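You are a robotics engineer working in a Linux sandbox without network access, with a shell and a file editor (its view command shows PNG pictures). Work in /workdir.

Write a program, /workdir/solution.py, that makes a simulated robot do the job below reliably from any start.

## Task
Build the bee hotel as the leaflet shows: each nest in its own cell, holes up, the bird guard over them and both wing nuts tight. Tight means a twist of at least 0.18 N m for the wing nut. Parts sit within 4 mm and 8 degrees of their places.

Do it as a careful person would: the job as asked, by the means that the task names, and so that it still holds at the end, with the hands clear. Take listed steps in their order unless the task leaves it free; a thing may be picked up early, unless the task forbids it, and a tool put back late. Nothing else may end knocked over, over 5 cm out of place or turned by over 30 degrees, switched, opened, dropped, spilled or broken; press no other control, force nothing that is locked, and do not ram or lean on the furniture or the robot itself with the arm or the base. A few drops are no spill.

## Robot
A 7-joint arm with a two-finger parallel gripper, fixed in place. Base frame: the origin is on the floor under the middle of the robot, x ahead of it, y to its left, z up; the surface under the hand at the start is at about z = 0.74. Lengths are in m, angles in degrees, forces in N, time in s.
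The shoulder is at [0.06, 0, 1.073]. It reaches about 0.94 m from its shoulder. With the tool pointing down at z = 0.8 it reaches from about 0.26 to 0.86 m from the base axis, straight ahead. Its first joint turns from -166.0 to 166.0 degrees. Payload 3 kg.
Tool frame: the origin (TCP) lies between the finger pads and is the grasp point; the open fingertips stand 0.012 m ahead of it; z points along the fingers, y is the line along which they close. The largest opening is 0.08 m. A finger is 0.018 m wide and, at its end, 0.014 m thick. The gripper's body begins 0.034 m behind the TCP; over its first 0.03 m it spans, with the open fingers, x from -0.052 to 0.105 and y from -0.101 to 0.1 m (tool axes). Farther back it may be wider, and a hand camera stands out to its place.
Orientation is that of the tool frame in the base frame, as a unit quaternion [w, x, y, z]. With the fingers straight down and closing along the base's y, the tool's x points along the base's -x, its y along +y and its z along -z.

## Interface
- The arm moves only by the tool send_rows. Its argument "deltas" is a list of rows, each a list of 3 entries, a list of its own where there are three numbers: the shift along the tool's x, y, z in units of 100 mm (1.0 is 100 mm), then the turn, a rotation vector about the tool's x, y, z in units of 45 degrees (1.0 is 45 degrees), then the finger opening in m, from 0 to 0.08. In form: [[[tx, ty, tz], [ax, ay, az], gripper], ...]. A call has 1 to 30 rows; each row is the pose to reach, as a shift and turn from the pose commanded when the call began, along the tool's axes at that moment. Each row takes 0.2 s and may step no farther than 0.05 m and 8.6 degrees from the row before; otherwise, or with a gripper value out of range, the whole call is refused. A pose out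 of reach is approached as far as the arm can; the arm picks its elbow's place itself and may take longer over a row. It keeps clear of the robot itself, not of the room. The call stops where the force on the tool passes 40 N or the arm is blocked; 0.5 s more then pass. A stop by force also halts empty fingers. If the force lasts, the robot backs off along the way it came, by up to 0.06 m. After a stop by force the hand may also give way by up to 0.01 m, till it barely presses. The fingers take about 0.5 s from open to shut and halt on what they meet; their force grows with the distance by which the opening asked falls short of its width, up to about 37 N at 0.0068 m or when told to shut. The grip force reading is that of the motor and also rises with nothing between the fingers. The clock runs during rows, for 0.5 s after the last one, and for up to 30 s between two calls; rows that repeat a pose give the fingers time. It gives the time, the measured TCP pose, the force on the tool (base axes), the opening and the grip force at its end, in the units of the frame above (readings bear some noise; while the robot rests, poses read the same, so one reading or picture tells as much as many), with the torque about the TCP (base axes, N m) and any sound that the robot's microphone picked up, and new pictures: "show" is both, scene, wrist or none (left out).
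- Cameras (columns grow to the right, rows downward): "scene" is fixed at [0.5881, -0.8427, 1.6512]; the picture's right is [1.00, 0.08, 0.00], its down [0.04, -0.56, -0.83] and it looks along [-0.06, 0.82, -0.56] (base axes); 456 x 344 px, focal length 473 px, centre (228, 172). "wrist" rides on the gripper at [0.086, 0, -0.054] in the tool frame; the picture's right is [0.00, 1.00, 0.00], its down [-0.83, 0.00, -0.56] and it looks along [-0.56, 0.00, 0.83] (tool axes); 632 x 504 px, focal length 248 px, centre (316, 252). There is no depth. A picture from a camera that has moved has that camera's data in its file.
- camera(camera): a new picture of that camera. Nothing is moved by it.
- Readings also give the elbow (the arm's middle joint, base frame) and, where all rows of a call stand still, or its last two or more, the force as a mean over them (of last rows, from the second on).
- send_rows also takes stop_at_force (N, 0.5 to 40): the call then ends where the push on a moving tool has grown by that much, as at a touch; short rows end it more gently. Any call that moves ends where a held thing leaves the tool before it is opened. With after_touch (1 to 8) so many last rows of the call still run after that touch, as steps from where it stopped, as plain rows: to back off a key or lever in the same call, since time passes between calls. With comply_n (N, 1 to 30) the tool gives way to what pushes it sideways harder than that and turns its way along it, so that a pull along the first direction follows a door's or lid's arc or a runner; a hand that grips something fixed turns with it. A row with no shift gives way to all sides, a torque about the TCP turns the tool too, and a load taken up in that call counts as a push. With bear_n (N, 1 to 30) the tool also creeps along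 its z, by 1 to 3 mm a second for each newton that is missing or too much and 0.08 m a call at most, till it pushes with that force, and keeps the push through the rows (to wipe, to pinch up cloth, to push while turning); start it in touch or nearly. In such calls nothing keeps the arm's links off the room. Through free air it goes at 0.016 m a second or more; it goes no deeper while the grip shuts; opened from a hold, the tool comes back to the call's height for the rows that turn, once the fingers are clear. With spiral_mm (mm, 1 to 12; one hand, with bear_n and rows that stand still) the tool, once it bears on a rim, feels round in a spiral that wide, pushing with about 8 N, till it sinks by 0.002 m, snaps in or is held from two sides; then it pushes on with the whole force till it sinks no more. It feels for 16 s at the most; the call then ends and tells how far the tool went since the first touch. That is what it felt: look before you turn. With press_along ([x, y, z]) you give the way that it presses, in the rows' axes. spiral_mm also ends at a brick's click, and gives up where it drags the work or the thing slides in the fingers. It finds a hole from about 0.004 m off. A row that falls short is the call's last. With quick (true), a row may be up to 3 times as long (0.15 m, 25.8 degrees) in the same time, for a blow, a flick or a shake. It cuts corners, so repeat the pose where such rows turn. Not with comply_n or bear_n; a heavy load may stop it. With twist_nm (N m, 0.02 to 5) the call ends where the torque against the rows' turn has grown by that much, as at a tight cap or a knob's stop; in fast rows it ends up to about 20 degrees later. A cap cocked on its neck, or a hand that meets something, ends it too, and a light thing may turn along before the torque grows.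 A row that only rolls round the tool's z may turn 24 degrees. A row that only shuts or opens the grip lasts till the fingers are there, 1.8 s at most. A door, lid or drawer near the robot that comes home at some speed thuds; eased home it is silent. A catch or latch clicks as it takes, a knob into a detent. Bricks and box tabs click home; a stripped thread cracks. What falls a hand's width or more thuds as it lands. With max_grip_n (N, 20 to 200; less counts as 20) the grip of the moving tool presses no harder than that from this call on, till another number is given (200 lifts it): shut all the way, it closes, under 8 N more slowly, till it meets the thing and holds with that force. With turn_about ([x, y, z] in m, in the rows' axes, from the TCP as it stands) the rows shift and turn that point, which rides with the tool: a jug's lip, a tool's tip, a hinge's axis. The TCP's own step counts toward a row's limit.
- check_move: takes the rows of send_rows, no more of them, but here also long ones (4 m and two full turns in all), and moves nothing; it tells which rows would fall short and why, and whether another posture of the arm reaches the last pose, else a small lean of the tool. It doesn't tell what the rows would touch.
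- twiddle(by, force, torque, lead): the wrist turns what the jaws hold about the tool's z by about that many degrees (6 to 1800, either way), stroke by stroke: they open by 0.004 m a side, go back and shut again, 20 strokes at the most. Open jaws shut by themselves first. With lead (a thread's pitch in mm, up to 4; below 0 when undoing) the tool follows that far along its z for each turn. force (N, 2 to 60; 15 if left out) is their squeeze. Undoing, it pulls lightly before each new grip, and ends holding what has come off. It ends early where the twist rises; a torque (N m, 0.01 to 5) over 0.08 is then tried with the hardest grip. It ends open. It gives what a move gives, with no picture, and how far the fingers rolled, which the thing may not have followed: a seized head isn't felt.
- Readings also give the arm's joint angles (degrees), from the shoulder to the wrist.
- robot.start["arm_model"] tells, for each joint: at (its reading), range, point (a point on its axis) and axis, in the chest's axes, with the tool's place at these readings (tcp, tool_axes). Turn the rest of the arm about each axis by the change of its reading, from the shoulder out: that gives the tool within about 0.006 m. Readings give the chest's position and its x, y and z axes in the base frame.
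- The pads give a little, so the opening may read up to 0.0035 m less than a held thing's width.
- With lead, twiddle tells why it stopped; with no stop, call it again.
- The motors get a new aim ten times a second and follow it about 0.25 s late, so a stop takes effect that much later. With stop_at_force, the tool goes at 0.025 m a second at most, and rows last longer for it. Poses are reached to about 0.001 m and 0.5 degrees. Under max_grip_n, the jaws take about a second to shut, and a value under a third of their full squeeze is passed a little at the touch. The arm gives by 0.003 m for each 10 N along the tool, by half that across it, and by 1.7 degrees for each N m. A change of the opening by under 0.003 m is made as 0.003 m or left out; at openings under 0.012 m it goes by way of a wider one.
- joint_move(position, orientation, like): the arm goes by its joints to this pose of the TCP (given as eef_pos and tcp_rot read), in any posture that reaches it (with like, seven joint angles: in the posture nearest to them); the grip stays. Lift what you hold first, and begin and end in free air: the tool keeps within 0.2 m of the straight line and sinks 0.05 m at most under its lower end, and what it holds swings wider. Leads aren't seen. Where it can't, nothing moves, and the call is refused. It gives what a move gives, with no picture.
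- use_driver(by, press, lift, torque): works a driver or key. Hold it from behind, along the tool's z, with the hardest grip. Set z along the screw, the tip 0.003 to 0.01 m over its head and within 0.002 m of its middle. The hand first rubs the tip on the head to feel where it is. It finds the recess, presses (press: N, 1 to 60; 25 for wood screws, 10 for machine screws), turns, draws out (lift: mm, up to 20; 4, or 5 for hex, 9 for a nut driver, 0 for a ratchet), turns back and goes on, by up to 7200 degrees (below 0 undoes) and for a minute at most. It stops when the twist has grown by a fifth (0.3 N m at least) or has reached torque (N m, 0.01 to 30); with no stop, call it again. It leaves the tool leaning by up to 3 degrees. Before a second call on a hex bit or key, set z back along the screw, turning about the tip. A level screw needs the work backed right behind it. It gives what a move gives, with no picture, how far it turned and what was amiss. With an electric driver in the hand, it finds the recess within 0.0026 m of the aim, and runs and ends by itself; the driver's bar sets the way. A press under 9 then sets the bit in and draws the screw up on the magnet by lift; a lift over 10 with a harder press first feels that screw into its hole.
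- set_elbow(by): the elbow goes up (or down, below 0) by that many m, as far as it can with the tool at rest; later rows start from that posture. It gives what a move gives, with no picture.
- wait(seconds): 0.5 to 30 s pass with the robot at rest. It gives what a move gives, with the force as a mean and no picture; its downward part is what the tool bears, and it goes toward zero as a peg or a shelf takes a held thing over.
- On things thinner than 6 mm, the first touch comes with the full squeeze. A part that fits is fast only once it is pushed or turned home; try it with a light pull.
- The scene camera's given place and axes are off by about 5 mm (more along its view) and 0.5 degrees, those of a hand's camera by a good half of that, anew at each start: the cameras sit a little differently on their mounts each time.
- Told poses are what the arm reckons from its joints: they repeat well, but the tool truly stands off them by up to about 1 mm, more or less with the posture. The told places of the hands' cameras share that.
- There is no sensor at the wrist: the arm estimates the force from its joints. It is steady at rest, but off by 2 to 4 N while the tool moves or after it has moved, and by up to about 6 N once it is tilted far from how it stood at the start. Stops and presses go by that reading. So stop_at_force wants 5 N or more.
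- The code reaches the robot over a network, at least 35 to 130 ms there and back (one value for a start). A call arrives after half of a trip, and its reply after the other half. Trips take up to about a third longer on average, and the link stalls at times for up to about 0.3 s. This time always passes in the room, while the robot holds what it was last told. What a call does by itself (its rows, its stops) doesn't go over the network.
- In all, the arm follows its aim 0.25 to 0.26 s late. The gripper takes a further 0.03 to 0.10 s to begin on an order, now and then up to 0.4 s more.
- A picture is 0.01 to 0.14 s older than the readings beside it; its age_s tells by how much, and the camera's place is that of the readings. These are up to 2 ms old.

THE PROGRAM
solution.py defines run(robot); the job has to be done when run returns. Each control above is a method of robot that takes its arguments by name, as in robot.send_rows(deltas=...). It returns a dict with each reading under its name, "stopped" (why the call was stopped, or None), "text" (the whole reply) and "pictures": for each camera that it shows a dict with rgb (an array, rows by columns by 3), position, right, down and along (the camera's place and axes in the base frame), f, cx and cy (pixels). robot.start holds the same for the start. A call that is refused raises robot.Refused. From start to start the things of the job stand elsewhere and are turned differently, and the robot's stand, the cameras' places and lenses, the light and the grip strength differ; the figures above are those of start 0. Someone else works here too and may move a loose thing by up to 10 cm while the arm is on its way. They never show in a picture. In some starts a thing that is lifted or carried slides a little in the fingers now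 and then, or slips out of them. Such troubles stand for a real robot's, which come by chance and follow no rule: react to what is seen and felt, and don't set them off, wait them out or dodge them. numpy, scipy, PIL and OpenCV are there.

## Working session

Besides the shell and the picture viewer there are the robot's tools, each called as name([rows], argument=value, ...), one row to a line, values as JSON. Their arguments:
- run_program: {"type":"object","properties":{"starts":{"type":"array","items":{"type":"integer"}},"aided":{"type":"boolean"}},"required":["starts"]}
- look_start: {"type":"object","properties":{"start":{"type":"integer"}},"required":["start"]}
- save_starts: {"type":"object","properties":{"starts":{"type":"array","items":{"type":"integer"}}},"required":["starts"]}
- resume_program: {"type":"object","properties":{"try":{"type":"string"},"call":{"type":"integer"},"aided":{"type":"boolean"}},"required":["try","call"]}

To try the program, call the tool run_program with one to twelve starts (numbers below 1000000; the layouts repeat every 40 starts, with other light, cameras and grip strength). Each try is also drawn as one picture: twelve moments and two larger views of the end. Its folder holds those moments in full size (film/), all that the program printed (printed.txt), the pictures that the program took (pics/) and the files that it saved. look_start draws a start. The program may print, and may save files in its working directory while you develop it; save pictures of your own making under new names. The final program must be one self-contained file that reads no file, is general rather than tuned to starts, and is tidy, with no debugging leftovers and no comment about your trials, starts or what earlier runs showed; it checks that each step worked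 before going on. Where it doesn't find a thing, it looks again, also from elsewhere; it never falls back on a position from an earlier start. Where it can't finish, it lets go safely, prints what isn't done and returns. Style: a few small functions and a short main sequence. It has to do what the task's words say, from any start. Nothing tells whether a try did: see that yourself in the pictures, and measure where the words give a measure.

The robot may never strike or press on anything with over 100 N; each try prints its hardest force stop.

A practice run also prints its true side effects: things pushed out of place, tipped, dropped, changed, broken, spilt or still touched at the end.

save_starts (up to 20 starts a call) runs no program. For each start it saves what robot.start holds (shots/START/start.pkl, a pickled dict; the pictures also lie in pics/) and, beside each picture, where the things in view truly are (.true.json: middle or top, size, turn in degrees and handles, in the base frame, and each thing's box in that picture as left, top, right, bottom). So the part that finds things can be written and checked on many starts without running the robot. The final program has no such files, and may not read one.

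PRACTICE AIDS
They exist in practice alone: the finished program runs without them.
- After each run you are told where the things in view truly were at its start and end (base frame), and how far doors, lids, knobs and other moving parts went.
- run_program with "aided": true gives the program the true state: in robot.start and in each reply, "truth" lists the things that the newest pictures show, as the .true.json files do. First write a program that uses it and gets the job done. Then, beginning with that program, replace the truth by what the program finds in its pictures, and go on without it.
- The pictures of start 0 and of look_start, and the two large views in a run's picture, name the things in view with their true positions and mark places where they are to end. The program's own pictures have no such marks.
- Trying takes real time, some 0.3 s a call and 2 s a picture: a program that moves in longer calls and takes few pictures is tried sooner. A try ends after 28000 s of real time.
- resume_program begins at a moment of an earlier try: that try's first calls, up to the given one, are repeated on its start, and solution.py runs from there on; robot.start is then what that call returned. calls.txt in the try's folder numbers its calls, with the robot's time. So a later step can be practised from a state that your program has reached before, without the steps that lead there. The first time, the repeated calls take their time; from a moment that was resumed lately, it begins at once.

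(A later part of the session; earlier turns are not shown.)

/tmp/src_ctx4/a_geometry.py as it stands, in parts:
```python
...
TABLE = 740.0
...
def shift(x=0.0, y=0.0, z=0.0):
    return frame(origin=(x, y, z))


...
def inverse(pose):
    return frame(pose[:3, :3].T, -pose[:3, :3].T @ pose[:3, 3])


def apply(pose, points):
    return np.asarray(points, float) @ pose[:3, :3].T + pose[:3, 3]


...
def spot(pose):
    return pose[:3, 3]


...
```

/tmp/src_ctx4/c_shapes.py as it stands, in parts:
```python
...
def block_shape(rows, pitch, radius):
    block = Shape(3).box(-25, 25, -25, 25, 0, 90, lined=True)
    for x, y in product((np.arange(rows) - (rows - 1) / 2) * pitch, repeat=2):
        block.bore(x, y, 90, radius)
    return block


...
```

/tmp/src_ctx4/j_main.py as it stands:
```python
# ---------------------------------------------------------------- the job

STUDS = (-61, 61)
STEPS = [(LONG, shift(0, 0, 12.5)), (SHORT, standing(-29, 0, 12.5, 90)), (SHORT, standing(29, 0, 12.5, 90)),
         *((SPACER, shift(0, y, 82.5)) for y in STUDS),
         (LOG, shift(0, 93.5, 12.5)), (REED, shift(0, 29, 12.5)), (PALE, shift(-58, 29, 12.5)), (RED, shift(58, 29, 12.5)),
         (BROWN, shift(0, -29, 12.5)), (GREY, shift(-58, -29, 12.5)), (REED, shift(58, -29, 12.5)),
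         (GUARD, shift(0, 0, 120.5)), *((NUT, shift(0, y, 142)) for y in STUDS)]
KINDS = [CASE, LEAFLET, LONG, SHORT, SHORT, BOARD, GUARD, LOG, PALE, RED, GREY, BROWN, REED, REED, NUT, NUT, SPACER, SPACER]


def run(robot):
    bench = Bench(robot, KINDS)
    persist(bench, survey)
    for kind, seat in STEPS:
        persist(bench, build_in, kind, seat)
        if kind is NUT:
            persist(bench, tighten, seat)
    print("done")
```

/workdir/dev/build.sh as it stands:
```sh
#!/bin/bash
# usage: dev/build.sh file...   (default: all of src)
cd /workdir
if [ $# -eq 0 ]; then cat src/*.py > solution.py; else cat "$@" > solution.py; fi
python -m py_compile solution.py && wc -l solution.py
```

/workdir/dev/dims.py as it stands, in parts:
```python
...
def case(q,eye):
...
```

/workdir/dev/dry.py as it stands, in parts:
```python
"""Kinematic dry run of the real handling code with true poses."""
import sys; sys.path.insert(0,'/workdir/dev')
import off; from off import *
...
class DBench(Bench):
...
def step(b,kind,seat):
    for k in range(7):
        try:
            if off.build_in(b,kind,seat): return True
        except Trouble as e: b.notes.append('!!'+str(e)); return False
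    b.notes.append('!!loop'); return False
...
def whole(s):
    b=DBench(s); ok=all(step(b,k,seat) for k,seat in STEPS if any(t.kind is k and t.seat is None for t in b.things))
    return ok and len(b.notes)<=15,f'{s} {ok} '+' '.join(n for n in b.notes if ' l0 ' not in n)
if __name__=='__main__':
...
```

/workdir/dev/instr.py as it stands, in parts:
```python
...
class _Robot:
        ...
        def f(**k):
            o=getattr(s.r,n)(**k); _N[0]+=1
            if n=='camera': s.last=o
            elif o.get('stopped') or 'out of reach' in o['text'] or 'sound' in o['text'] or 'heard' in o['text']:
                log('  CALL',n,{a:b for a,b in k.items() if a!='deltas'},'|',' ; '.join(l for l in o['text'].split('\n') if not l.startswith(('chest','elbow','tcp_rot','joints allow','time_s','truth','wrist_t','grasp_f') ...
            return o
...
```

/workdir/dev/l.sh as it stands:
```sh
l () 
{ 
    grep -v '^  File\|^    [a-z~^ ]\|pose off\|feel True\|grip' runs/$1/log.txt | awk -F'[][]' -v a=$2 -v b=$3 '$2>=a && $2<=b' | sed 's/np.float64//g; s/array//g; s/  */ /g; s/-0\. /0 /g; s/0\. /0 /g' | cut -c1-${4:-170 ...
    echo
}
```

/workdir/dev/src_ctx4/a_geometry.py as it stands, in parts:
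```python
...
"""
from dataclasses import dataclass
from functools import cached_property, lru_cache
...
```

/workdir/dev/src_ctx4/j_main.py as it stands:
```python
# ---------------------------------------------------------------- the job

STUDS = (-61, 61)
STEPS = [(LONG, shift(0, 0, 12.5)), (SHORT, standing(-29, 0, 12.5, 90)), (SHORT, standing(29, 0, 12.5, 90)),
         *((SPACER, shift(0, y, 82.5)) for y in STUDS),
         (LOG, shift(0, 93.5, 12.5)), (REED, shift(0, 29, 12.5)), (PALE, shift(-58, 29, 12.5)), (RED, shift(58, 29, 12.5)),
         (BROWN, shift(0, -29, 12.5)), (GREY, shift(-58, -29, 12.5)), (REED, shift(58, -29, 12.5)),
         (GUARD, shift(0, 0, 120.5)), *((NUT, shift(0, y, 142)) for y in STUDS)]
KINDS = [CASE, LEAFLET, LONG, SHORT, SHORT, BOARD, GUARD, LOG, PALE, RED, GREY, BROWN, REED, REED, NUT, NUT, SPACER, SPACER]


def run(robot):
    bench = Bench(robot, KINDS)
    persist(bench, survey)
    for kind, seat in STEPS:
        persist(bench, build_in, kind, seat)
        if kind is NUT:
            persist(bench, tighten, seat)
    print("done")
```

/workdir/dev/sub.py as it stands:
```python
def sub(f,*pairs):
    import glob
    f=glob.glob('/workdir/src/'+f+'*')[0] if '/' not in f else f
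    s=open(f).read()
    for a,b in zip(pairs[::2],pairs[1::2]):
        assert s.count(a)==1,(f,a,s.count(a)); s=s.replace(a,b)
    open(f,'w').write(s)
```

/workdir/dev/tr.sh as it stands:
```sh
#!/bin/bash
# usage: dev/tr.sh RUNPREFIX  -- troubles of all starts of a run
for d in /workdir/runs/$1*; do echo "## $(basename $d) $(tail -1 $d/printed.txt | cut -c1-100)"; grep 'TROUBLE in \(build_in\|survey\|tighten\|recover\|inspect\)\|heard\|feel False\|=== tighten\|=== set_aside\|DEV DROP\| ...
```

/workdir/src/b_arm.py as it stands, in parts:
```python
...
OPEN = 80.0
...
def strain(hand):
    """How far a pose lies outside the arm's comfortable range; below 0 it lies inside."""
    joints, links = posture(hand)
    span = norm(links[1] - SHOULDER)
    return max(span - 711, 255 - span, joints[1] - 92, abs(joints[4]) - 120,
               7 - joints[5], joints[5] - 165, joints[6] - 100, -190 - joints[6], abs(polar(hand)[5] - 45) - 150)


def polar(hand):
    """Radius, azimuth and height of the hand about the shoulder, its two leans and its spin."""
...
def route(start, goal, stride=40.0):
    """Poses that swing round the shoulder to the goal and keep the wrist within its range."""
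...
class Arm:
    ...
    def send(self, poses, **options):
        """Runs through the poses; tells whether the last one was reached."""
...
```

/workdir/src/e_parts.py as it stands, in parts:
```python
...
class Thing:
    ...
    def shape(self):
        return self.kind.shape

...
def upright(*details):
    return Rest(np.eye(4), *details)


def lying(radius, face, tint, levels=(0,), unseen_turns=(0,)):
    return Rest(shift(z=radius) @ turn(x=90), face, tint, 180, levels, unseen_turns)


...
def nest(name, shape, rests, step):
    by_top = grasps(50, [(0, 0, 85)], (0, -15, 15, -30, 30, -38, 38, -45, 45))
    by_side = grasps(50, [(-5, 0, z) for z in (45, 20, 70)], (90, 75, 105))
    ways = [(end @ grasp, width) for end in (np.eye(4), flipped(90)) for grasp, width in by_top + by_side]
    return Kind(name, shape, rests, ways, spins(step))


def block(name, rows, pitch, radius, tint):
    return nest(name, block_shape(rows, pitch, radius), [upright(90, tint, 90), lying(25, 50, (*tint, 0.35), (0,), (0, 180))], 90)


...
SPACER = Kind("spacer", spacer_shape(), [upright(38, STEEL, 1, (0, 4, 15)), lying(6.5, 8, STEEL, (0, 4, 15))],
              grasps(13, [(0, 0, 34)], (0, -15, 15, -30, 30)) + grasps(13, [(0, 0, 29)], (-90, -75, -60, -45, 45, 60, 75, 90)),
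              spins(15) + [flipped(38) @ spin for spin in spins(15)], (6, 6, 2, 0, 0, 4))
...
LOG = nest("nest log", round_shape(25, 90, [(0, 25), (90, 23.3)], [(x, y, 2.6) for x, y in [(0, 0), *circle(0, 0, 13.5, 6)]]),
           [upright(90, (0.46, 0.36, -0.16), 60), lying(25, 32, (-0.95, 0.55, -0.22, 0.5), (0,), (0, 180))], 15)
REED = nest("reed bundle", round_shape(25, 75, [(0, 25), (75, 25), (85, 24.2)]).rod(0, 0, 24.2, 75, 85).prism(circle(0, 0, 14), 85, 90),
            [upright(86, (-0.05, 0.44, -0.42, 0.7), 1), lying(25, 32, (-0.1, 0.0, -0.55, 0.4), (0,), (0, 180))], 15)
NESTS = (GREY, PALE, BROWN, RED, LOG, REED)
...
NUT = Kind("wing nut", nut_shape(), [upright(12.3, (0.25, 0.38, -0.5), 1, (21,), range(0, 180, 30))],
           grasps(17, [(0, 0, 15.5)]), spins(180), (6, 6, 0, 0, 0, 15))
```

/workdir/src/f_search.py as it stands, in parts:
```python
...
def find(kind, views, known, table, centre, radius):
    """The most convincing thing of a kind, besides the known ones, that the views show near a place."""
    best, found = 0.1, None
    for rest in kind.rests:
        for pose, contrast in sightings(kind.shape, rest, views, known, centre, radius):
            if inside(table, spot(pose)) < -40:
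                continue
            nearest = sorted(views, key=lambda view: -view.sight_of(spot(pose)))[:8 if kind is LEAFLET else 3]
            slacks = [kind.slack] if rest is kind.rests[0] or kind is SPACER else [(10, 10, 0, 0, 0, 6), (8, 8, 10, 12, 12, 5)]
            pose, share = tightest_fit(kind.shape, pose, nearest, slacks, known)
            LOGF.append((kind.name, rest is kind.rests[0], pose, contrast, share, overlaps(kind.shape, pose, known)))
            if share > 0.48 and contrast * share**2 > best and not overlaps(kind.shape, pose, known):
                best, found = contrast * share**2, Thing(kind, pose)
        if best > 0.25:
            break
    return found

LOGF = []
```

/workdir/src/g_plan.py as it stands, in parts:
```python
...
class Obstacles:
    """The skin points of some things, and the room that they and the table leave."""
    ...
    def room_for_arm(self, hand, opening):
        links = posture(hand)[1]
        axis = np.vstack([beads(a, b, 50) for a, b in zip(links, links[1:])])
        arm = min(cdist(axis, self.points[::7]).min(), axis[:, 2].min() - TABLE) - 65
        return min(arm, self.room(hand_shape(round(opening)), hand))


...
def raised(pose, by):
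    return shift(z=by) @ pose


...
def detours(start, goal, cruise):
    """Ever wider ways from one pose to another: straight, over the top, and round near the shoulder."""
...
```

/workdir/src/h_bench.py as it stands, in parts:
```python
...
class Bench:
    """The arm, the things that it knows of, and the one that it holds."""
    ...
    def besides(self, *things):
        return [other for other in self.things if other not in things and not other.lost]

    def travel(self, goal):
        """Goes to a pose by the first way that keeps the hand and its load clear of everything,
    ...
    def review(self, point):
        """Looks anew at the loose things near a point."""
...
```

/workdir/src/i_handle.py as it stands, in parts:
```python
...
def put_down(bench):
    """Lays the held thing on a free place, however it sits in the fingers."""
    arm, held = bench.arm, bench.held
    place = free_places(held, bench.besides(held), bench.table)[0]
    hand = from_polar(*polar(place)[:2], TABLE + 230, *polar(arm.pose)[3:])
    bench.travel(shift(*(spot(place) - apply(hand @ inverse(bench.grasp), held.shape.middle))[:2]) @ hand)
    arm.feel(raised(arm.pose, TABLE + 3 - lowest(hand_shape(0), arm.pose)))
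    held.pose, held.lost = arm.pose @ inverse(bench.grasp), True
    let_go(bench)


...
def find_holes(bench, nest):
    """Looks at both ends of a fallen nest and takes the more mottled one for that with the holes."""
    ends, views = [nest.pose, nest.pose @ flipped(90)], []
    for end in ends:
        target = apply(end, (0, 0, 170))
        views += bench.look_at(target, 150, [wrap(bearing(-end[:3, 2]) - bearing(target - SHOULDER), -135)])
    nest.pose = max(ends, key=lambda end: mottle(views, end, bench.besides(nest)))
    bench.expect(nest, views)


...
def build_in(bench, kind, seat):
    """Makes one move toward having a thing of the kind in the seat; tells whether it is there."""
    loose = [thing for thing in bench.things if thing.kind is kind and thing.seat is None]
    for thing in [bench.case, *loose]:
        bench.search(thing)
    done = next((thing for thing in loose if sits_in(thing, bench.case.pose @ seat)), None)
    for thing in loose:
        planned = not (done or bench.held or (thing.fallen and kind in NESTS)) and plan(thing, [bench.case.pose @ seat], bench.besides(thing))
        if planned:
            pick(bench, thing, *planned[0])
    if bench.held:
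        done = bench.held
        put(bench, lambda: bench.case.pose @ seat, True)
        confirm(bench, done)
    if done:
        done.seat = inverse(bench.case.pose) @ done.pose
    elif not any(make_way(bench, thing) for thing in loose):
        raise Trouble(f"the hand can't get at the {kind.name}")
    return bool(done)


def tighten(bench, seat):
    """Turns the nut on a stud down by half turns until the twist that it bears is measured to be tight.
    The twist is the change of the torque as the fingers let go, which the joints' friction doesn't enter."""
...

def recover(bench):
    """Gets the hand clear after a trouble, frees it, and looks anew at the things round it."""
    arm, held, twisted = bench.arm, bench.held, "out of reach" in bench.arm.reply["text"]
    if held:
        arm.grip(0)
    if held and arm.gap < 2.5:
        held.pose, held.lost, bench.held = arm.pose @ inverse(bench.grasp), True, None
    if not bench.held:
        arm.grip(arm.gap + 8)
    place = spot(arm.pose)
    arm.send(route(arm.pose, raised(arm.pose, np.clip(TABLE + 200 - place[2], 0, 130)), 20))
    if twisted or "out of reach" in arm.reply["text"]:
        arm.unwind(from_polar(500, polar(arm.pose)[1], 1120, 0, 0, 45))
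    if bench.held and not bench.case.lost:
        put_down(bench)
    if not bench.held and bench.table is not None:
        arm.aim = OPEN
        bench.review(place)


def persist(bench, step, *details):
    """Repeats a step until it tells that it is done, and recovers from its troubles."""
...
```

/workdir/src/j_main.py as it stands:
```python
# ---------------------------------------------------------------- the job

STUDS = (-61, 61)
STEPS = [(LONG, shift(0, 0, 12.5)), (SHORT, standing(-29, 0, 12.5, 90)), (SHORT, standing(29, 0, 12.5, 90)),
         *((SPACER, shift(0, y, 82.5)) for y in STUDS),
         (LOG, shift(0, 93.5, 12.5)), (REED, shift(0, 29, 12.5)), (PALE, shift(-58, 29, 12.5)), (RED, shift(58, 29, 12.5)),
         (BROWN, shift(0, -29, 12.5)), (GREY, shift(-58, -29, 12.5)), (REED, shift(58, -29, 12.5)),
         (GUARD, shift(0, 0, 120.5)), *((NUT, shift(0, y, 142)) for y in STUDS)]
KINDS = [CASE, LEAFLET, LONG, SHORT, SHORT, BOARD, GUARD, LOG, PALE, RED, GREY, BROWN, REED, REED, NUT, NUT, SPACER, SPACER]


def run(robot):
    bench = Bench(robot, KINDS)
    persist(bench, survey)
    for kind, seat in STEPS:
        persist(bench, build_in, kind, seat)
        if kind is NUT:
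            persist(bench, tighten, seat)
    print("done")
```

```bash
cd /workdir && cat > /tmp/e.py <<'E'
import sys; sys.path.insert(0,'/workdir/dev')
from sub import sub
sub('e_','''    return nest(name, block_shape(rows, pitch, radius), [upright(90, tint, 90), lying(25, 50, (*tint, 0.35), (0,), (0, 180))], 90)''',
'''    side = np.add(tint, (-0.15, 0.05, -0.05))
    return nest(name, block_shape(rows, pitch, radius), [upright(90, tint, 90), lying(25, 50, side, (0,), (0, 180))], 90)''',
'(-0.95, 0.55, -0.22, 0.5)','(-0.88, 0.55, -0.23, 0.4)','(-0.1, 0.0, -0.55, 0.4)','(-0.18, 0.0, -0.55)')
sub('f_','''        if best > 0.25:
            break
''','''        if best > 0.25:
            break
        best = max(best, 0.13 * (kind is not SPACER))
''')
sub('a_','from dataclasses import dataclass','from contextlib import suppress\nfrom dataclasses import dataclass')
sub('i_','''    nest.pose = max(ends,''','''    if views:
        nest.pose = max(ends,''',
'''    bench.travel(shift(*(spot(place) - apply(hand @ inverse(bench.grasp), held.shape.middle))[:2]) @ hand)
''','''    with suppress(Trouble):
        bench.travel(shift(*(spot(place) - apply(hand @ inverse(bench.grasp), held.shape.middle))[:2]) @ hand)
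''',
'''def recover(bench):
    """Gets the hand clear after a trouble, frees it, and looks anew at the things round it."""''',
'''def free_hand(bench):
    """Gets the hand empty and clear after a trouble."""''',
'''    place = spot(arm.pose)
    arm.send(route(arm.pose, raised(arm.pose, np.clip(TABLE + 200 - place[2], 0, 130)), 20))
''','''    arm.send(route(arm.pose, raised(arm.pose, np.clip(TABLE + 200 - arm.pose[2, 3], 0, 130)), 20))
''',
'''    if bench.held and not bench.case.lost:
        put_down(bench)
    if not bench.held and bench.table is not None:
        arm.aim = OPEN
        bench.review(place)
''','''    if bench.held:
        put_down(bench)


def recover(bench):
    """Frees the hand and looks anew at the things round it; a held thing is kept while the case is sought."""
    place = spot(bench.arm.pose)
    if not (bench.held and bench.case.lost):
        free_hand(bench)
        bench.arm.aim = OPEN
        if bench.table is not None:
            bench.review(place)
''')
s=open('/workdir/src/j_main.py').read()
s=s[:s.index('def run(')]+'''def give_up(bench, trouble):
    with suppress(Trouble, bench.arm.robot.Refused):
        free_hand(bench)
    left = [thing.kind.name for thing in bench.things if thing.kind.grasps and thing.seat is None]
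    print(f"Not finished: {trouble}. Not built in: {', '.join(left) or 'nothing'}.")


def run(robot):
    bench = Bench(robot, KINDS)
    try:
        persist(bench, survey)
        for kind, seat in STEPS:
            persist(bench, build_in, kind, seat)
            if kind is NUT:
                persist(bench, tighten, seat)
        print("The bee hotel is built and both wing nuts are tight.")
    except Trouble as trouble:
        give_up(bench, trouble)
'''
open('/workdir/src/j_main.py','w').write(s)
E
python /tmp/e.py; cat > /tmp/k.py <<'E'
import sys; sys.path.insert(0,'/workdir/dev')
from dry import *
import traceback
b=DBench(4); tr=Bench.travel
def t2(s,goal):
    try: tr(s,goal)
    except Trouble:
        print('from',polar(s.arm.pose),'to',polar(goal),strain(s.arm.pose),strain(goal),s.held and s.held.kind.name); ob=Obstacles(s.besides(s.held))
        print('room',ob.room_for_arm(s.arm.pose,80),ob.room_for_arm(goal,80),[f.name for f in traceback.extract_stack()[-4:]])
        for c in detours(s.arm.pose,goal,TABLE+190):
            P=[p for a,bb in zip([s.arm.pose,*c],c) for p in route(a,bb,15)]; print('  strain',round(max(map(strain,P))),'room',round(min(ob.room_for_arm(p,80) for p in P)))
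        raise
Bench.travel=t2
for k,seat in STEPS:
    if not step(b,k,seat): break
print(b.notes)
E
python /tmp/k.py
```

```text
from [846.22  31.57 864.    17.82 -24.14  36.43] to [551.93  10.82 927.    -5.12 -29.56  -9.82] -21.938365411651944 29.846083556987082 pale nest block
room 15.939280192813897 30.0 ['build_in', 'put', 'line_up', 't2']
  strain 30 room 21
  strain 30 room 25
  strain 30 room 25
  strain 30 room 26
  strain 30 room 26
  strain 30 room 25
  strain 30 room 25
  strain 30 room 25
  strain 30 room 25
  strain 30 room 25
['long (r550 l0 s102)', 'short(r489 l0 s104)', 'short(r442 l0 s110)', 'space(r435 l0 s48)', 'space(r471 l0 s39)', 'nest (r892 l38 s174)', 'reed (r736 l0 s51)', 'pale (r846 l30 s36)', '!!there is no clear way for the arm']
```

```bash
cd /workdir && cat > /tmp/e.py <<'E'
import sys; sys.path.insert(0,'/workdir/dev')
from sub import sub
sub('g_','max(strain(hand), strain(raised(hand, 60))) < 0','can_rise(hand, 70)','max(strain(hand), strain(raised(hand, 150))) < 0','can_rise(hand, 140)',
'def awkwardness(','''def can_rise(hand, height):
    return all(strain(raised(hand, by)) < 0 for by in range(0, height + 1, 35))


def awkwardness(''')
E
python /tmp/e.py; sed -i 's/return ok and len(b.notes)<=15/return ok and len(b.notes)<=16/' dev/dry.py; dev/build.sh src/*.py dev/instr.py; export OMP_NUM_THREADS=1 OPENBLAS_NUM_THREADS=1; (nice timeout 1500 python dev/dry.py whole > /tmp/whole.txt 2>&1 &)
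```

```text
1453 solution.py
```

run_program(starts=[9,10,11,13,14,16,17,18,20,21,12,8], aided=true)

```text
start 9: the program ran to its end; ended at 496 s after 196 calls; force stops 0; side effects: none; picture: runs/026_start9/film.png
truly, at the start (base frame, m): bee hotel case middle [0.432, 0.471, 0.814], turned 40.0 degrees; long divider middle [0.535, 0.238, 0.79], turned -45.0 degrees; short divider middle [0.472, 0.214, 0.79], turned -45.0 degrees; spacer middle [0.479, 0.173, 0.774], turned 147.0 degrees; short divider middle [0.431, 0.173, 0.79], turned -45.0 degrees; pale nest block middle [0.326, 0.31, 0.785], turned -80.0 degrees; reed bundle middle [0.222, 0.383, 0.785], turned -153.0 degrees; red nest block middle [0.222, 0.604, 0.785], turned -130.0 degrees; grey nest block middle [0.031, 0.73, 0.785], turned 26.0 degrees; brown nest block middle [0.143, 0.449, 0.785], turned 1.0 degrees; reed bundle middle [0.056, 0.618, 0.785], turned 59.0 degrees; nest log middle [0.342, 0.619, 0.785], turned -69.0 degrees; bird guard middle [0.698, 0.293, 0.748], turned -125.0 degrees; wing nut middle [0.582, 0.104, 0.772], turned -45.0 degrees
truly, at the end (base frame, m): bee hotel case middle [0.432, 0.471, 0.814], turned 40.0 degrees; long divider middle [0.455, 0.444, 0.788], turned -140.0 degrees; short divider middle [0.477, 0.462, 0.788], turned -50.0 degrees; spacer middle [0.566, 0.329, 0.746], turned 137.0 degrees; short divider middle [0.434, 0.425, 0.788], turned -50.0 degrees; spacer middle [0.494, 0.397, 0.842], turned -161.0 degrees; pale nest block middle [0.326, 0.31, 0.785], turned -80.0 degrees; reed bundle middle [0.222, 0.383, 0.785], turned -153.0 degrees; red nest block middle [0.222, 0.604, 0.785], turned -130.0 degrees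; grey nest block middle [0.031, 0.73, 0.785], turned 26.0 degrees; brown nest block middle [0.143, 0.449, 0.785], turned 1.0 degrees; reed bundle middle [0.056, 0.618, 0.785], turned 59.0 degrees; nest log middle [0.342, 0.619, 0.785], turned -69.0 degrees; bird guard middle [0.698, 0.293, 0.748], turned -125.0 degrees; wing nut middle [0.582, 0.104, 0.772], turned -45.0 degrees; wing nut middle [0.541, 0.063, 0.772], turned -45.0 degrees
Not finished: the hand can't get at the spacer. Not built in: bird guard, nest log, pale nest block, red nest block, grey nest block, brown nest block, reed bundle, reed bundle, wing nut, wing nut, spacer.

start 10: the program did not end by itself; ended at 38 s after 25 calls; force stops 0; side effects: none; picture: runs/026_start10/film.png
truly, at the start (base frame, m): bee hotel case middle [0.538, 0.53, 0.814], turned -53.0 degrees; long divider middle [0.641, 0.274, 0.79], turned -45.0 degrees; short divider middle [0.578, 0.25, 0.79], turned -45.0 degrees; spacer middle [0.39, 0.406, 0.759], turned 61.0 degrees; short divider middle [0.537, 0.209, 0.79], turned -45.0 degrees; spacer middle [0.622, 0.354, 0.759], turned -3.0 degrees; pale nest block middle [0.33, 0.618, 0.785], turned -148.0 degrees; reed bundle middle [0.239, 0.716, 0.785], turned 144.0 degrees; red nest block middle [0.345, 0.745, 0.785], turned -28.0 degrees; grey nest block middle [0.306, 0.474, 0.785], turned 104.0 degrees; brown nest block middle [0.472, 0.718, 0.785], turned 10.0 degrees; reed bundle middle [0.073, 0.754, 0.785], turned -74.0 degrees; nest log middle [0.231, 0.536, 0.785], turned 111.0 degrees; bird guard middle [0.737, 0.389, 0.748], turned -41.0 degrees; wing nut middle [0.688, 0.139, 0.772], turned -45.0 degrees; wing nut middle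 [0.647, 0.098, 0.772], turned -45.0 degrees
truly, at the end (base frame, m): bee hotel case middle [0.538, 0.53, 0.814], turned -53.0 degrees; long divider middle [0.641, 0.274, 0.79], turned -45.0 degrees; short divider middle [0.578, 0.25, 0.79], turned -45.0 degrees; spacer middle [0.39, 0.406, 0.759], turned 61.0 degrees; short divider middle [0.537, 0.209, 0.79], turned -45.0 degrees; spacer middle [0.622, 0.354, 0.759], turned -3.0 degrees; pale nest block middle [0.33, 0.618, 0.785], turned -148.0 degrees; reed bundle middle [0.239, 0.716, 0.785], turned 144.0 degrees; red nest block middle [0.345, 0.745, 0.785], turned -28.0 degrees; grey nest block middle [0.306, 0.474, 0.785], turned 104.0 degrees; brown nest block middle [0.472, 0.718, 0.785], turned 10.0 degrees; reed bundle middle [0.073, 0.754, 0.785], turned -74.0 degrees; nest log middle [0.231, 0.536, 0.785], turned 111.0 degrees; bird guard middle [0.737, 0.389, 0.748], turned -41.0 degrees; wing nut middle [0.688, 0.139, 0.772], turned -45.0 degrees; wing nut middle [0.647, 0.098, 0.772], turned -45.0 degrees

start 11: the program ran to its end; ended at 729 s after 216 calls; force stops 0; side effects: none; picture: runs/026_start11/film.png
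truly, at the start (base frame, m): bee hotel case middle [0.51, 0.028, 0.814], turned 19.0 degrees; long divider middle [0.484, -0.256, 0.79], turned -92.0 degrees; short divider middle [0.423, -0.225, 0.79], turned -92.0 degrees; spacer middle [0.594, -0.182, 0.762], turned 69.0 degrees; short divider middle [0.365, -0.223, 0.79], turned -92.0 degrees; spacer middle [0.667, -0.15, 0.762], turned 140.0 degrees; pale nest block middle [0.64, 0.21, 0.785], turned -4.0 degrees; reed bundle middle [0.733, 0.37, 0.785], turned -174.0 degrees; red nest block middle [0.54, 0.419, 0.785], turned 111.0 degrees; grey nest block middle [0.504, 0.283, 0.785], turned 143.0 degrees; brown nest block middle [0.617, 0.294, 0.785], turned -180.0 degrees; reed bundle middle [0.394, 0.261, 0.785], turned -17.0 degrees; nest log middle [0.355, 0.44, 0.785], turned -104.0 degrees; bird guard middle [0.621, -0.226, 0.748], turned -92.0 degrees; wing nut middle [0.416, -0.381, 0.772], turned -92.0 degrees; wing nut middle [0.358, -0.378, 0.772], turned -92.0 degrees
truly, at the end (base frame, m): bee hotel case middle [0.51, 0.028, 0.814], turned 19.0 degrees; long divider middle [0.521, -0.005, 0.788], turned -161.0 degrees; short divider middle [0.549, 0.004, 0.788], turned -71.0 degrees; spacer middle [0.502, 0.052, 0.842], turned 88.0 degrees; short divider middle [0.494, -0.015, 0.788], turned -71.0 degrees; spacer middle [0.541, -0.063, 0.842], turned 144.0 degrees; pale nest block middle [0.64, 0.21, 0.785], turned -4.0 degrees; reed bundle middle [0.733, 0.37, 0.785], turned -174.0 degrees; red nest block middle [0.54, 0.419, 0.785], turned 111.0 degrees; grey nest block middle [0.504, 0.283, 0.785], turned 143.0 degrees; brown nest block middle [0.617, 0.294, 0.785], turned -180.0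 degrees; reed bundle middle [0.394, 0.261, 0.785], turned -17.0 degrees; nest log middle [0.495, 0.083, 0.798], turned -129.0 degrees; bird guard middle [0.621, -0.226, 0.748], turned -92.0 degrees; wing nut middle [0.416, -0.381, 0.772], turned -92.0 degrees; wing nut middle [0.358, -0.378, 0.772], turned -92.0 degrees
Not finished: the hand can't get at the nest log. Not built in: bird guard, nest log, pale nest block, red nest block, grey nest block, brown nest block, reed bundle, reed bundle, wing nut, wing nut.

start 13: the simulator could not run this start; take another

start 14: the program ran to its end; ended at 1029 s after 524 calls; force stops 0; side effects: none; picture: runs/026_start14/film.png
truly, at the start (base frame, m): bee hotel case middle [0.434, 0.068, 0.814], turned -6.0 degrees; long divider middle [0.492, -0.253, 0.79], turned -88.0 degrees; short divider middle [0.429, -0.228, 0.79], turned -88.0 degrees; spacer middle [0.712, -0.286, 0.762], turned 154.0 degrees; short divider middle [0.371, -0.23, 0.79], turned -88.0 degrees; spacer middle [0.626, -0.328, 0.762], turned 40.0 degrees; pale nest block middle [0.443, 0.298, 0.785], turned -72.0 degrees; reed bundle middle [0.558, 0.486, 0.785], turned -5.0 degrees; red nest block middle [0.648, 0.054, 0.785], turned 164.0 degrees; grey nest block middle [0.662, 0.178, 0.785], turned 75.0 degrees; brown nest block middle [0.471, 0.54, 0.785], turned -81.0 degrees; reed bundle middle [0.668, 0.31, 0.785], turned -157.0 degrees; nest log middle [0.365, 0.506, 0.785], turned 42.0 degrees; bird guard middle [0.661, -0.251, 0.748], turned -87.0 degrees; wing nut middle [0.435, -0.384, 0.772], turned -88.0 degrees; wing nut middle [0.377, -0.386, 0.772], turned -88.0 degrees
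truly, at the end (base frame, m): bee hotel case middle [0.433, 0.066, 0.814], turned -7.0 degrees; long divider middle [0.429, 0.031, 0.788], turned 173.0 degrees; short divider middle [0.457, 0.028, 0.788], turned -97.0 degrees; short divider middle [0.4, 0.035, 0.788], turned 83.0 degrees; pale nest block middle [0.374, 0.066, 0.798], turned 174.0 degrees; reed bundle middle [0.483, -0.006, 0.798], turned -56.0 degrees; red nest block middle [0.489, 0.053, 0.798], turned 83.0 degrees; grey nest block middle [0.368, 0.008, 0.798], turned -7.0 degrees; brown nest block middle [0.426, 0.001, 0.798], turned -96.0 degrees; reed bundle middle [0.432, 0.06, 0.798], turned 63.0 degrees; nest log middle [0.438, 0.122, 0.798], turned 69.0 degrees; bird guard middle [0.429, 0.03, 0.869], turned -7.0 degrees; wing nut middle [0.421, -0.03, 0.888], turned -49.0 degrees; wing nut middle [0.436, 0.091, 0.888], turned -44.0 degrees; divider board middle [0.431, -0.286, 0.754], turned -88.0 degrees; leaflet middle [0.858, 0.088, 0.873], turned -87.0 degrees
The bee hotel is built and both wing nuts are tight.

start 16: the program ran to its end; ended at 421 s after 169 calls; force stops 0; side effects: none; picture: runs/026_start16/film.png
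truly, at the start (base frame, m): bee hotel case middle [0.49, 0.479, 0.814], turned -33.0 degrees; long divider middle [0.603, 0.238, 0.79], turned -40.0 degrees; short divider middle [0.541, 0.209, 0.79], turned -40.0 degrees; spacer middle [0.382, 0.243, 0.759], turned 157.0 degrees; short divider middle [0.504, 0.165, 0.79], turned -40.0 degrees; spacer middle [0.465, 0.118, 0.746], turned -41.0 degrees; pale nest block middle [0.389, 0.711, 0.785], turned 4.0 degrees; reed bundle middle [0.061, 0.618, 0.785], turned 27.0 degrees; red nest block middle [0.258, 0.408, 0.785], turned 135.0 degrees; grey nest block middle [0.314, 0.64, 0.785], turned -55.0 degrees; brown nest block middle [0.233, 0.782, 0.785], turned 15.0 degrees; reed bundle middle [0.362, 0.305, 0.785], turned 168.0 degrees; nest log middle [0.09, 0.714, 0.785], turned 60.0 degrees; bird guard middle [0.805, 0.322, 0.748], turned -80.0 degrees; wing nut middle [0.661, 0.109, 0.772], turned -40.0 degrees; wing nut middle [0.624, 0.064, 0.772], turned -40.0 degrees
truly, at the end (base frame, m): bee hotel case middle [0.49, 0.479, 0.814], turned -33.0 degrees; long divider middle [0.603, 0.238, 0.79], turned -40.0 degrees; short divider middle [0.541, 0.209, 0.79], turned -40.0 degrees; spacer middle [0.382, 0.243, 0.759], turned 157.0 degrees; spacer middle [0.465, 0.118, 0.746], turned -41.0 degrees; pale nest block middle [0.389, 0.711, 0.785], turned 4.0 degrees; reed bundle middle [0.061, 0.618, 0.785], turned 27.0 degrees; red nest block middle [0.258, 0.408, 0.785], turned 135.0 degrees; grey nest block middle [0.314, 0.64, 0.785], turned -55.0 degrees; brown nest block middle [0.233, 0.782, 0.785], turned 15.0 degrees; reed bundle middle [0.362, 0.305, 0.785], turned 168.0 degrees; nest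 log middle [0.09, 0.714, 0.785], turned 60.0 degrees; bird guard middle [0.805, 0.322, 0.748], turned -80.0 degrees
RuntimeError: dev: gave up on pale nest block

start 17: the simulator could not run this start; take another

start 18: the program did not end by itself; ended at 38 s after 25 calls; force stops 0; side effects: none; picture: runs/026_start18/film.png
truly, at the start (base frame, m): bee hotel case middle [0.483, 0.438, 0.814], turned -45.0 degrees; long divider middle [0.604, 0.231, 0.79], turned -39.0 degrees; short divider middle [0.543, 0.2, 0.79], turned -39.0 degrees; spacer middle [0.687, -0.021, 0.759], turned 120.0 degrees; short divider middle [0.507, 0.155, 0.79], turned -39.0 degrees; spacer middle [0.624, 0.313, 0.759], turned -129.0 degrees; pale nest block middle [0.343, 0.31, 0.785], turned -93.0 degrees; reed bundle middle [0.097, 0.648, 0.785], turned 77.0 degrees; red nest block middle [0.183, 0.479, 0.785], turned -92.0 degrees; grey nest block middle [0.417, 0.706, 0.785], turned 103.0 degrees; brown nest block middle [0.655, 0.495, 0.785], turned -136.0 degrees; reed bundle middle [0.271, 0.398, 0.785], turned -58.0 degrees; nest log middle [0.227, 0.699, 0.785], turned 80.0 degrees; bird guard middle [0.846, 0.259, 0.748], turned -19.0 degrees; wing nut middle [0.665, 0.103, 0.772], turned -39.0 degrees; wing nut middle [0.629, 0.058, 0.772], turned -39.0 degrees
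truly, at the end (base frame, m): bee hotel case middle [0.483, 0.438, 0.814], turned -45.0 degrees; long divider middle [0.604, 0.231, 0.79], turned -39.0 degrees; short divider middle [0.543, 0.2, 0.79], turned -39.0 degrees; spacer middle [0.687, -0.021, 0.759], turned 120.0 degrees; short divider middle [0.507, 0.155, 0.79], turned -39.0 degrees; spacer middle [0.624, 0.313, 0.759], turned -129.0 degrees; pale nest block middle [0.343, 0.31, 0.785], turned -93.0 degrees; reed bundle middle [0.097, 0.648, 0.785], turned 77.0 degrees; red nest block middle [0.183, 0.479, 0.785], turned -92.0 degrees; grey nest block middle [0.417, 0.706, 0.785], turned 103.0 degrees; brown nest block middle [0.655, 0.495, 0.785], turned -136.0 degrees; reed bundle middle [0.271, 0.398, 0.785], turned -58.0 degrees; nest log middle [0.227, 0.699, 0.785], turned 80.0 degrees; bird guard middle [0.846, 0.259, 0.748], turned -19.0 degrees; wing nut middle [0.665, 0.103, 0.772], turned -39.0 degrees; wing nut middle [0.629, 0.058, 0.772], turned -39.0 degrees

start 20: the simulator could not run this start; take another

start 21: the program ran to its end; ended at 658 s after 210 calls; force stops 0; side effects: none; picture: runs/026_start21/film.png
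truly, at the start (base frame, m): bee hotel case middle [0.569, -0.002, 0.814], turned -72.0 degrees; long divider middle [0.483, -0.258, 0.79], turned -89.0 degrees; short divider middle [0.421, -0.231, 0.79], turned -89.0 degrees; spacer middle [0.539, -0.418, 0.759], turned -61.0 degrees; short divider middle [0.363, -0.233, 0.79], turned -89.0 degrees; spacer middle [0.332, -0.126, 0.759], turned -10.0 degrees; pale nest block middle [0.373, 0.074, 0.785], turned 162.0 degrees; reed bundle middle [0.443, 0.39, 0.785], turned -9.0 degrees; red nest block middle [0.475, 0.224, 0.785], turned -64.0 degrees; grey nest block middle [0.591, 0.437, 0.785], turned -72.0 degrees; brown nest block middle [0.771, 0.281, 0.785], turned 156.0 degrees; reed bundle middle [0.69, 0.185, 0.785], turned -110.0 degrees; nest log middle [0.384, 0.307, 0.785], turned -46.0 degrees; bird guard middle [0.618, -0.257, 0.748], turned -88.0 degrees; wing nut middle [0.425, -0.387, 0.772], turned -89.0 degrees; wing nut middle [0.367, -0.389, 0.772], turned -89.0 degrees
truly, at the end (base frame, m): bee hotel case middle [0.57, -0.002, 0.814], turned -72.0 degrees; long divider middle [0.536, -0.013, 0.788], turned -72.0 degrees; short divider middle [0.545, -0.04, 0.788], turned -162.0 degrees; spacer middle [0.594, 0.006, 0.842], turned 2.0 degrees; short divider middle [0.527, 0.015, 0.788], turned -162.0 degrees; spacer middle [0.478, -0.032, 0.842], turned 9.0 degrees; pale nest block middle [0.373, 0.074, 0.785], turned 162.0 degrees; reed bundle middle [0.443, 0.39, 0.785], turned -9.0 degrees; red nest block middle [0.475, 0.224, 0.785], turned -64.0 degrees; grey nest block middle [0.591, 0.437, 0.785], turned -72.0 degrees; brown nest block middle [0.771, 0.281, 0.785], turned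 156.0 degrees; reed bundle middle [0.69, 0.185, 0.785], turned -110.0 degrees; nest log middle [0.623, 0.019, 0.798], turned -83.0 degrees; bird guard middle [0.618, -0.257, 0.748], turned -88.0 degrees; wing nut middle [0.425, -0.387, 0.772], turned -89.0 degrees; wing nut middle [0.367, -0.389, 0.772], turned -89.0 degrees
Not finished: the hand can't get at the nest log. Not built in: bird guard, nest log, pale nest block, red nest block, grey nest block, brown nest block, reed bundle, reed bundle, wing nut, wing nut.

start 12: the program ran to its end; ended at 856 s after 398 calls; force stops 0; side effects: none; picture: runs/026_start12/film.png
truly, at the start (base frame, m): bee hotel case middle [0.307, 0.317, 0.814], turned 46.0 degrees; long divider middle [0.555, 0.142, 0.79], turned -51.0 degrees; short divider middle [0.489, 0.125, 0.79], turned -51.0 degrees; spacer middle [0.524, 0.368, 0.75], turned -31.0 degrees; short divider middle [0.444, 0.089, 0.79], turned -51.0 degrees; spacer middle [0.469, 0.21, 0.759], turned -48.0 degrees; pale nest block middle [0.231, 0.631, 0.785], turned -11.0 degrees; reed bundle middle [0.014, 0.673, 0.785], turned 163.0 degrees; red nest block middle [0.128, 0.498, 0.785], turned 98.0 degrees; grey nest block middle [0.372, 0.616, 0.785], turned -118.0 degrees; brown nest block middle [0.204, 0.455, 0.785], turned 56.0 degrees; reed bundle middle [0.381, 0.46, 0.785], turned -136.0 degrees; nest log middle [0.273, 0.526, 0.785], turned 19.0 degrees; bird guard middle [0.601, 0.336, 0.748], turned -42.0 degrees; wing nut middle [0.587, 0.003, 0.772], turned -51.0 degrees; wing nut middle [0.541, -0.033, 0.772], turned -51.0 degrees
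truly, at the end (base frame, m): bee hotel case middle [0.307, 0.317, 0.814], turned 46.0 degrees; spacer middle [0.29, 0.334, 0.842], turned 80.0 degrees; spacer middle [0.377, 0.25, 0.842], turned -83.0 degrees; pale nest block middle [0.272, 0.27, 0.798], turned -44.0 degrees; reed bundle middle [0.311, 0.312, 0.798], turned -2.0 degrees; red nest block middle [0.083, 0.628, 0.765], turned 94.0 degrees; grey nest block middle [0.372, 0.616, 0.785], turned -118.0 degrees; brown nest block middle [0.204, 0.455, 0.785], turned 56.0 degrees; reed bundle middle [0.381, 0.46, 0.785], turned -136.0 degrees; nest log middle [0.264, 0.358, 0.798], turned 15.0 degrees; bird guard middle [0.604, 0.333, 0.748], turned -42.0 degrees
Not finished: the red nest block is not where it was. Not built in: bird guard, red nest block, grey nest block, brown nest block, reed bundle, wing nut, wing nut.

start 8: the simulator could not run this start; take another
```

```bash
cd /workdir; cat /tmp/whole.txt; dev/tr.sh 026 80 14 | sed 's/tighten True z=/T/g; s/ t=[0-9.]*//g; s/The bee hotel is built.*/OK/'
```

```text
39 of 40 mean picks 1.32
1 True space(r463 l15 s143) red n(r838 l15 s-10) brown(r886 l38 s18)
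## 026_start10 

## 026_start11 Not finished: the hand can't get at the nest log. Not built in: bird guard, nest log, pale nest bloc
[135]  the nest log is not where it was put|[143] aside nest log False fallen False (7.9s)|[143]  the hand can't get at the nest log|[151] aside nest log False fallen False (8.1s)|[151]  the hand can't get at the nest log|[160] aside nest log False fallen False (6.8s)|[160]  the hand can't get at the nest log|[169] aside nest log False fallen False (7.5s)|[169]  the hand can't get at the nest log|[178] aside nest log False fallen False (6.9s)|[178]  the hand can't get at the nest log|[187] aside nest log False fallen False (7.5s)|[187]  the hand can't get at the nest log|[196] aside nest log False fallen False (7.2s)|
## 026_start12 Not finished: the red nest block is not where it was. Not built in: bird guard, red nest block, grey
[98]  the spacer is not where it was|[114] feel False left [-0.02 0.6 2.07] |[114]  the fingers met something at the spacer|[134]  the spacer can't be set down from this grasp|[142] put down |[149] lost ['spacer'] |[239]  a part slipped out of the fingers|[253]  the red is not where it was|[270]  the red is not where it was|[285]  the red is not where it was|[304]  the red is not where it was|[322]  the red is not where it was|[340]  the red is not where it was|[358]  the red is not where it was|
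## 026_start13 

## 026_start14 OK
[71]  a part slipped out of the fingers|[143]  a part slipped out of the fingers|[174] feel False left [ 0.77 -0.59 5. ] |[184] aside nest log True fallen False (3.5s)|[434] T136.3 |[524] T135.1 |
## 026_start16 RuntimeError: dev: gave up on pale nest block
[30] lost ['pale'] (2.0s)|[80] survey : the pale is nowhere to be seen|[89] lost ['pale'] |[119] lost ['pale'] (2.2s)| if _miss[0]>1: raise RuntimeError('dev: gave up on '+t.kind.name)|RuntimeError: dev: gave up on pale|
## 026_start17 

## 026_start18 

## 026_start20 

## 026_start21 Not finished: the hand can't get at the nest log. Not built in: bird guard, nest log, pale nest bloc
[129]  the nest log is not where it was put|[137] aside nest log False fallen False (8.7s)|[137]  the hand can't get at the nest log|[145] aside nest log False fallen False (8.5s)|[145]  the hand can't get at the nest log|[154] aside nest log False fallen False (8.9s)|[154]  the hand can't get at the nest log|[163] aside nest log False fallen False (7.6s)|[163]  the hand can't get at the nest log|[172] aside nest log False fallen False (9.1s)|[172]  the hand can't get at the nest log|[181] aside nest log False fallen False (8.8s)|[181]  the hand can't get at the nest log|[190] aside nest log False fallen False (8.3s)|
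## 026_start8 

## 026_start9 Not finished: the hand can't get at the spacer. Not built in: bird guard, nest log, pale nest block,
[88]  a part slipped out of the fingers|[115] aside spacer False fallen True |[115]  the hand can't get at the spacer|[123] aside spacer False fallen True |[123]  the hand can't get at the spacer|[131] aside spacer False fallen True |[131]  the hand can't get at the spacer|[140] aside spacer False fallen True |[140]  the hand can't get at the spacer|[149] aside spacer False fallen True |[149]  the hand can't get at the spacer|[158] aside spacer False fallen True |[158]  the hand can't get at the spacer|[167] aside spacer False fallen True |
```

```bash
cd /workdir && source dev/l.sh; free -m; cat runs/026_start10/printed.txt | tail -3; tail -2 runs/026_start10/log.txt | cut -c1-200; ls runs/026_start13; l 026_start11 124 143 150| grep -v divider; l 026_start21 124 137 150| grep 'log'; l 026_start16 0 31 150| grep 'pale\|leaflet\|case'; l 026_start12 239 270 150 | grep red
```

```text
               total        used        free      shared  buff/cache   available
Mem:            3984         357        3630          13         222        3626
Swap:              0           0           0
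[19]    pose off [-1.05 -0.97  1.05 -0.26 -0.34 -0.04]
[25]    fit case  0.90 [-1.86  0.55 -0.    0.    0.    0.05] [19, 21, 23, 25]
log.txt
pics
printed.txt
solution.py
[128] TRUE held nest log err(tool) [ 0.66 -0.23 0.31] tilt 0 believed 0.0
[128] fit nest log hand 0.53 [-0.67 -0.04 -0.05 0.58 0.14 0.04] [128]
[128] fit nest log hand 0.57 [-1.07 0.15 0.48 0.81 0.64 0.3 ] [128]
[128] fit case 0.92 [-0.24 -0.1 0 0 0 -0.13] [128]
[130] TRUE held nest log err(tool) [0.75 0.21 0.27] tilt 0 believed 0.0
[130] fit nest log hand 0.57 [-0.31 0.12 0.39 0.15 0.38 0.02] [130]
[130] fit nest log hand 0.57 [-0.36 0.16 0.43 0.19 0.43 0.09] [130]
[130] fit case 0.93 [ 0.13 -0.06 0 0 0 0 ] [130]
[131] lined up rise 11 [438.69 10.82 952.01 0 0 68.13] in case [ 0 93.5 12.5 0 0 60 ] 
[135] fit nest log 0.22 [ 1.26 0.32 0.39 -0.3 0.53 0.72] [135]
[135] TROUBLE in build_in : the nest log is not where it was put
[143] fit case 0.94 [ 0.05 -0.11 0 0 0 0.1 ] [139, 141, 143]
[143] fit nest log 0.63 [ 3.78 -0.48 0 0 0 -5.87] [139, 141, 143]
[143] fit pale nest block 0.80 [ 0.13 0.15 0 0 0 -0.23] [139, 141, 143]
[143] fit grey nest block 0.79 [-0.01 0.46 0 0 0 0.02] [139, 141, 143]
[143] fit reed bundle 0.79 [ 0.28 -0.39 0 0 0 0 ] [139, 141, 143]
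[143] reviewed [490.52 82.64 924.46] lost [] 
[143] === recovered 
[143] plan nest log NONE 
[143] plan nest log NONE 
[143] plan nest log NONE (7.5s)
[143] === set_aside nest log False fallen False (7.9s)
[143] plan nest log NONE 
[143] plan nest log NONE (7.8s)
[143] plan nest log NONE 
[143] plan nest log NONE (8.3s)
[143] plan nest log NONE 
[143] plan nest log NONE (8.0s)
[143] TROUBLE in build_in : the hand can't get at the nest log

[124] TRUE held nest log err(tool) [ 0.56 0.04 -1.09] tilt 0 believed 0.0
[124] fit nest log hand 0.65 [-0.04 -0.01 0 0 0.01 0.01] [124]
[124] fit nest log hand 0.64 [-0.04 0.01 -0.01 0.03 0.03 -0.17] [124]
[129] fit nest log 0.37 [-1.09 1.93 1.62 1.15 1.03 -0.46] [129]
[129] TROUBLE in build_in : the nest log is not where it was put
[137] fit nest log 0.84 [ -2.04 2.76 0 0 0 -11.22] [133, 135, 137]
[137] plan nest log NONE 
[137] plan nest log NONE 
[137] plan nest log NONE (8.3s)
[137] === set_aside nest log False fallen False (8.7s)
[137] plan nest log NONE 
[137] plan nest log NONE (8.6s)
[137] plan nest log NONE 
[137] plan nest log NONE (8.4s)
[137] plan nest log NONE 
[137] plan nest log NONE (8.1s)
[137] TROUBLE in build_in : the hand can't get at the nest log
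[16] find case (([490., 482., 812.]), (1.0)) [(0.49, 0.58, 0.92), (0.05, 0.27, 0.43), (0.04, 0.31, 0.34)]
[16] fit case 0.90 [-0.69 -0.8 0 0 0 0.05] [2, 4, 6, 8, 10, 12, 14, 16]
[16] find leaflet (([542., 642., 872.]), (1.0)) [(0.39, 0.56, 0.84), (0.38, 0.61, 0.8), (0.37, 0.56, 0.81)]
[24] fit case 0.98 [ 0.66 -1.84 0 0 0 0.18] [18, 20, 22, 24]
[24] find pale nest block None [(0.04, 0.28, 0.38), (0.03, 0.28, 0.33), (0.03, 0.21, 0.34)]
[30] TRUE off pale nest block [-85.16 295.29 0 ] at [0.389, 0.711, 0.785] tilt 0
[30] fit case 0.95 [-0.4 0.08 0 0 0 -0.01] [26, 28, 30]
[30] fit pale nest block 0.27 [-3.14 -4.93 0 0 0 -3.04] [26, 28, 30]
[30] find pale nest block None [(0.06, 0.32, 0.44), (0.05, 0.32, 0.38), (0.03, 0.2, 0.37)]
[30] reviewed [474.16 415.71 785. ] lost ['pale nest block'] (2.0s)
[244] TRUE off red nest block [-12.97 78.23 -59. ] at [0.115, 0.576, 0.765] tilt 90
[246] TRUE off red nest block [-12.97 78.23 -59. ] at [0.115, 0.576, 0.765] tilt 90
[248] TRUE off red nest block [-12.97 78.23 -59. ] at [0.115, 0.576, 0.765] tilt 90
[248] fit red nest block 0.11 [-1.15 3.42 0 0 0 0.77] [244, 246, 248]
[248] find red nest block (([116., 575., 765.]), (0.0)) [(0.47, 0.77, 0.78), (0.25, 0.77, 0.57), (0.09, 0.39, 0.48)]
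[248] === recovered (2.1s)
[253] fit red nest block 0.41 [-0.37 1.36 0 0 0 0.43] [250, 253]
[253] TROUBLE in set_aside : the red nest block is not where it was
[253] TROUBLE in build_in : the red nest block is not where it was
[261] fit red nest block 0.48 [ 0 0.13 0 0 0 0.23] [257, 259, 261]
[261] find red nest block (([116., 576., 763.]), (0.0)) [(0.4, 0.71, 0.74), (0.17, 0.71, 0.48), (0.1, 0.38, 0.5)]
[261] === recovered (2.1s)
[268] fit red nest block 0.43 [-0.3 -1.51 0 0 0 -0.47] [264, 268]
[268] plan red nest block [611.31 84.25 765. 44.9 2.94 -86.25] g [0 0 85.] w 50 goal [610 88. 740.] up 1.0 
[268] plan red nest block [601.85 84.89 758.1 0.14 -0.66 8.87] g [-5. 0 20.] w 50 goal [611.66 92.22 765. ] up 0.0 
[270] fit red nest block 0.39 [ 0.79 2.05 0 0 0 1. ] [270]
[270] TROUBLE in set_aside : the red nest block is not where it was
[270] TROUBLE in build_in : the red nest block is not where it was
```

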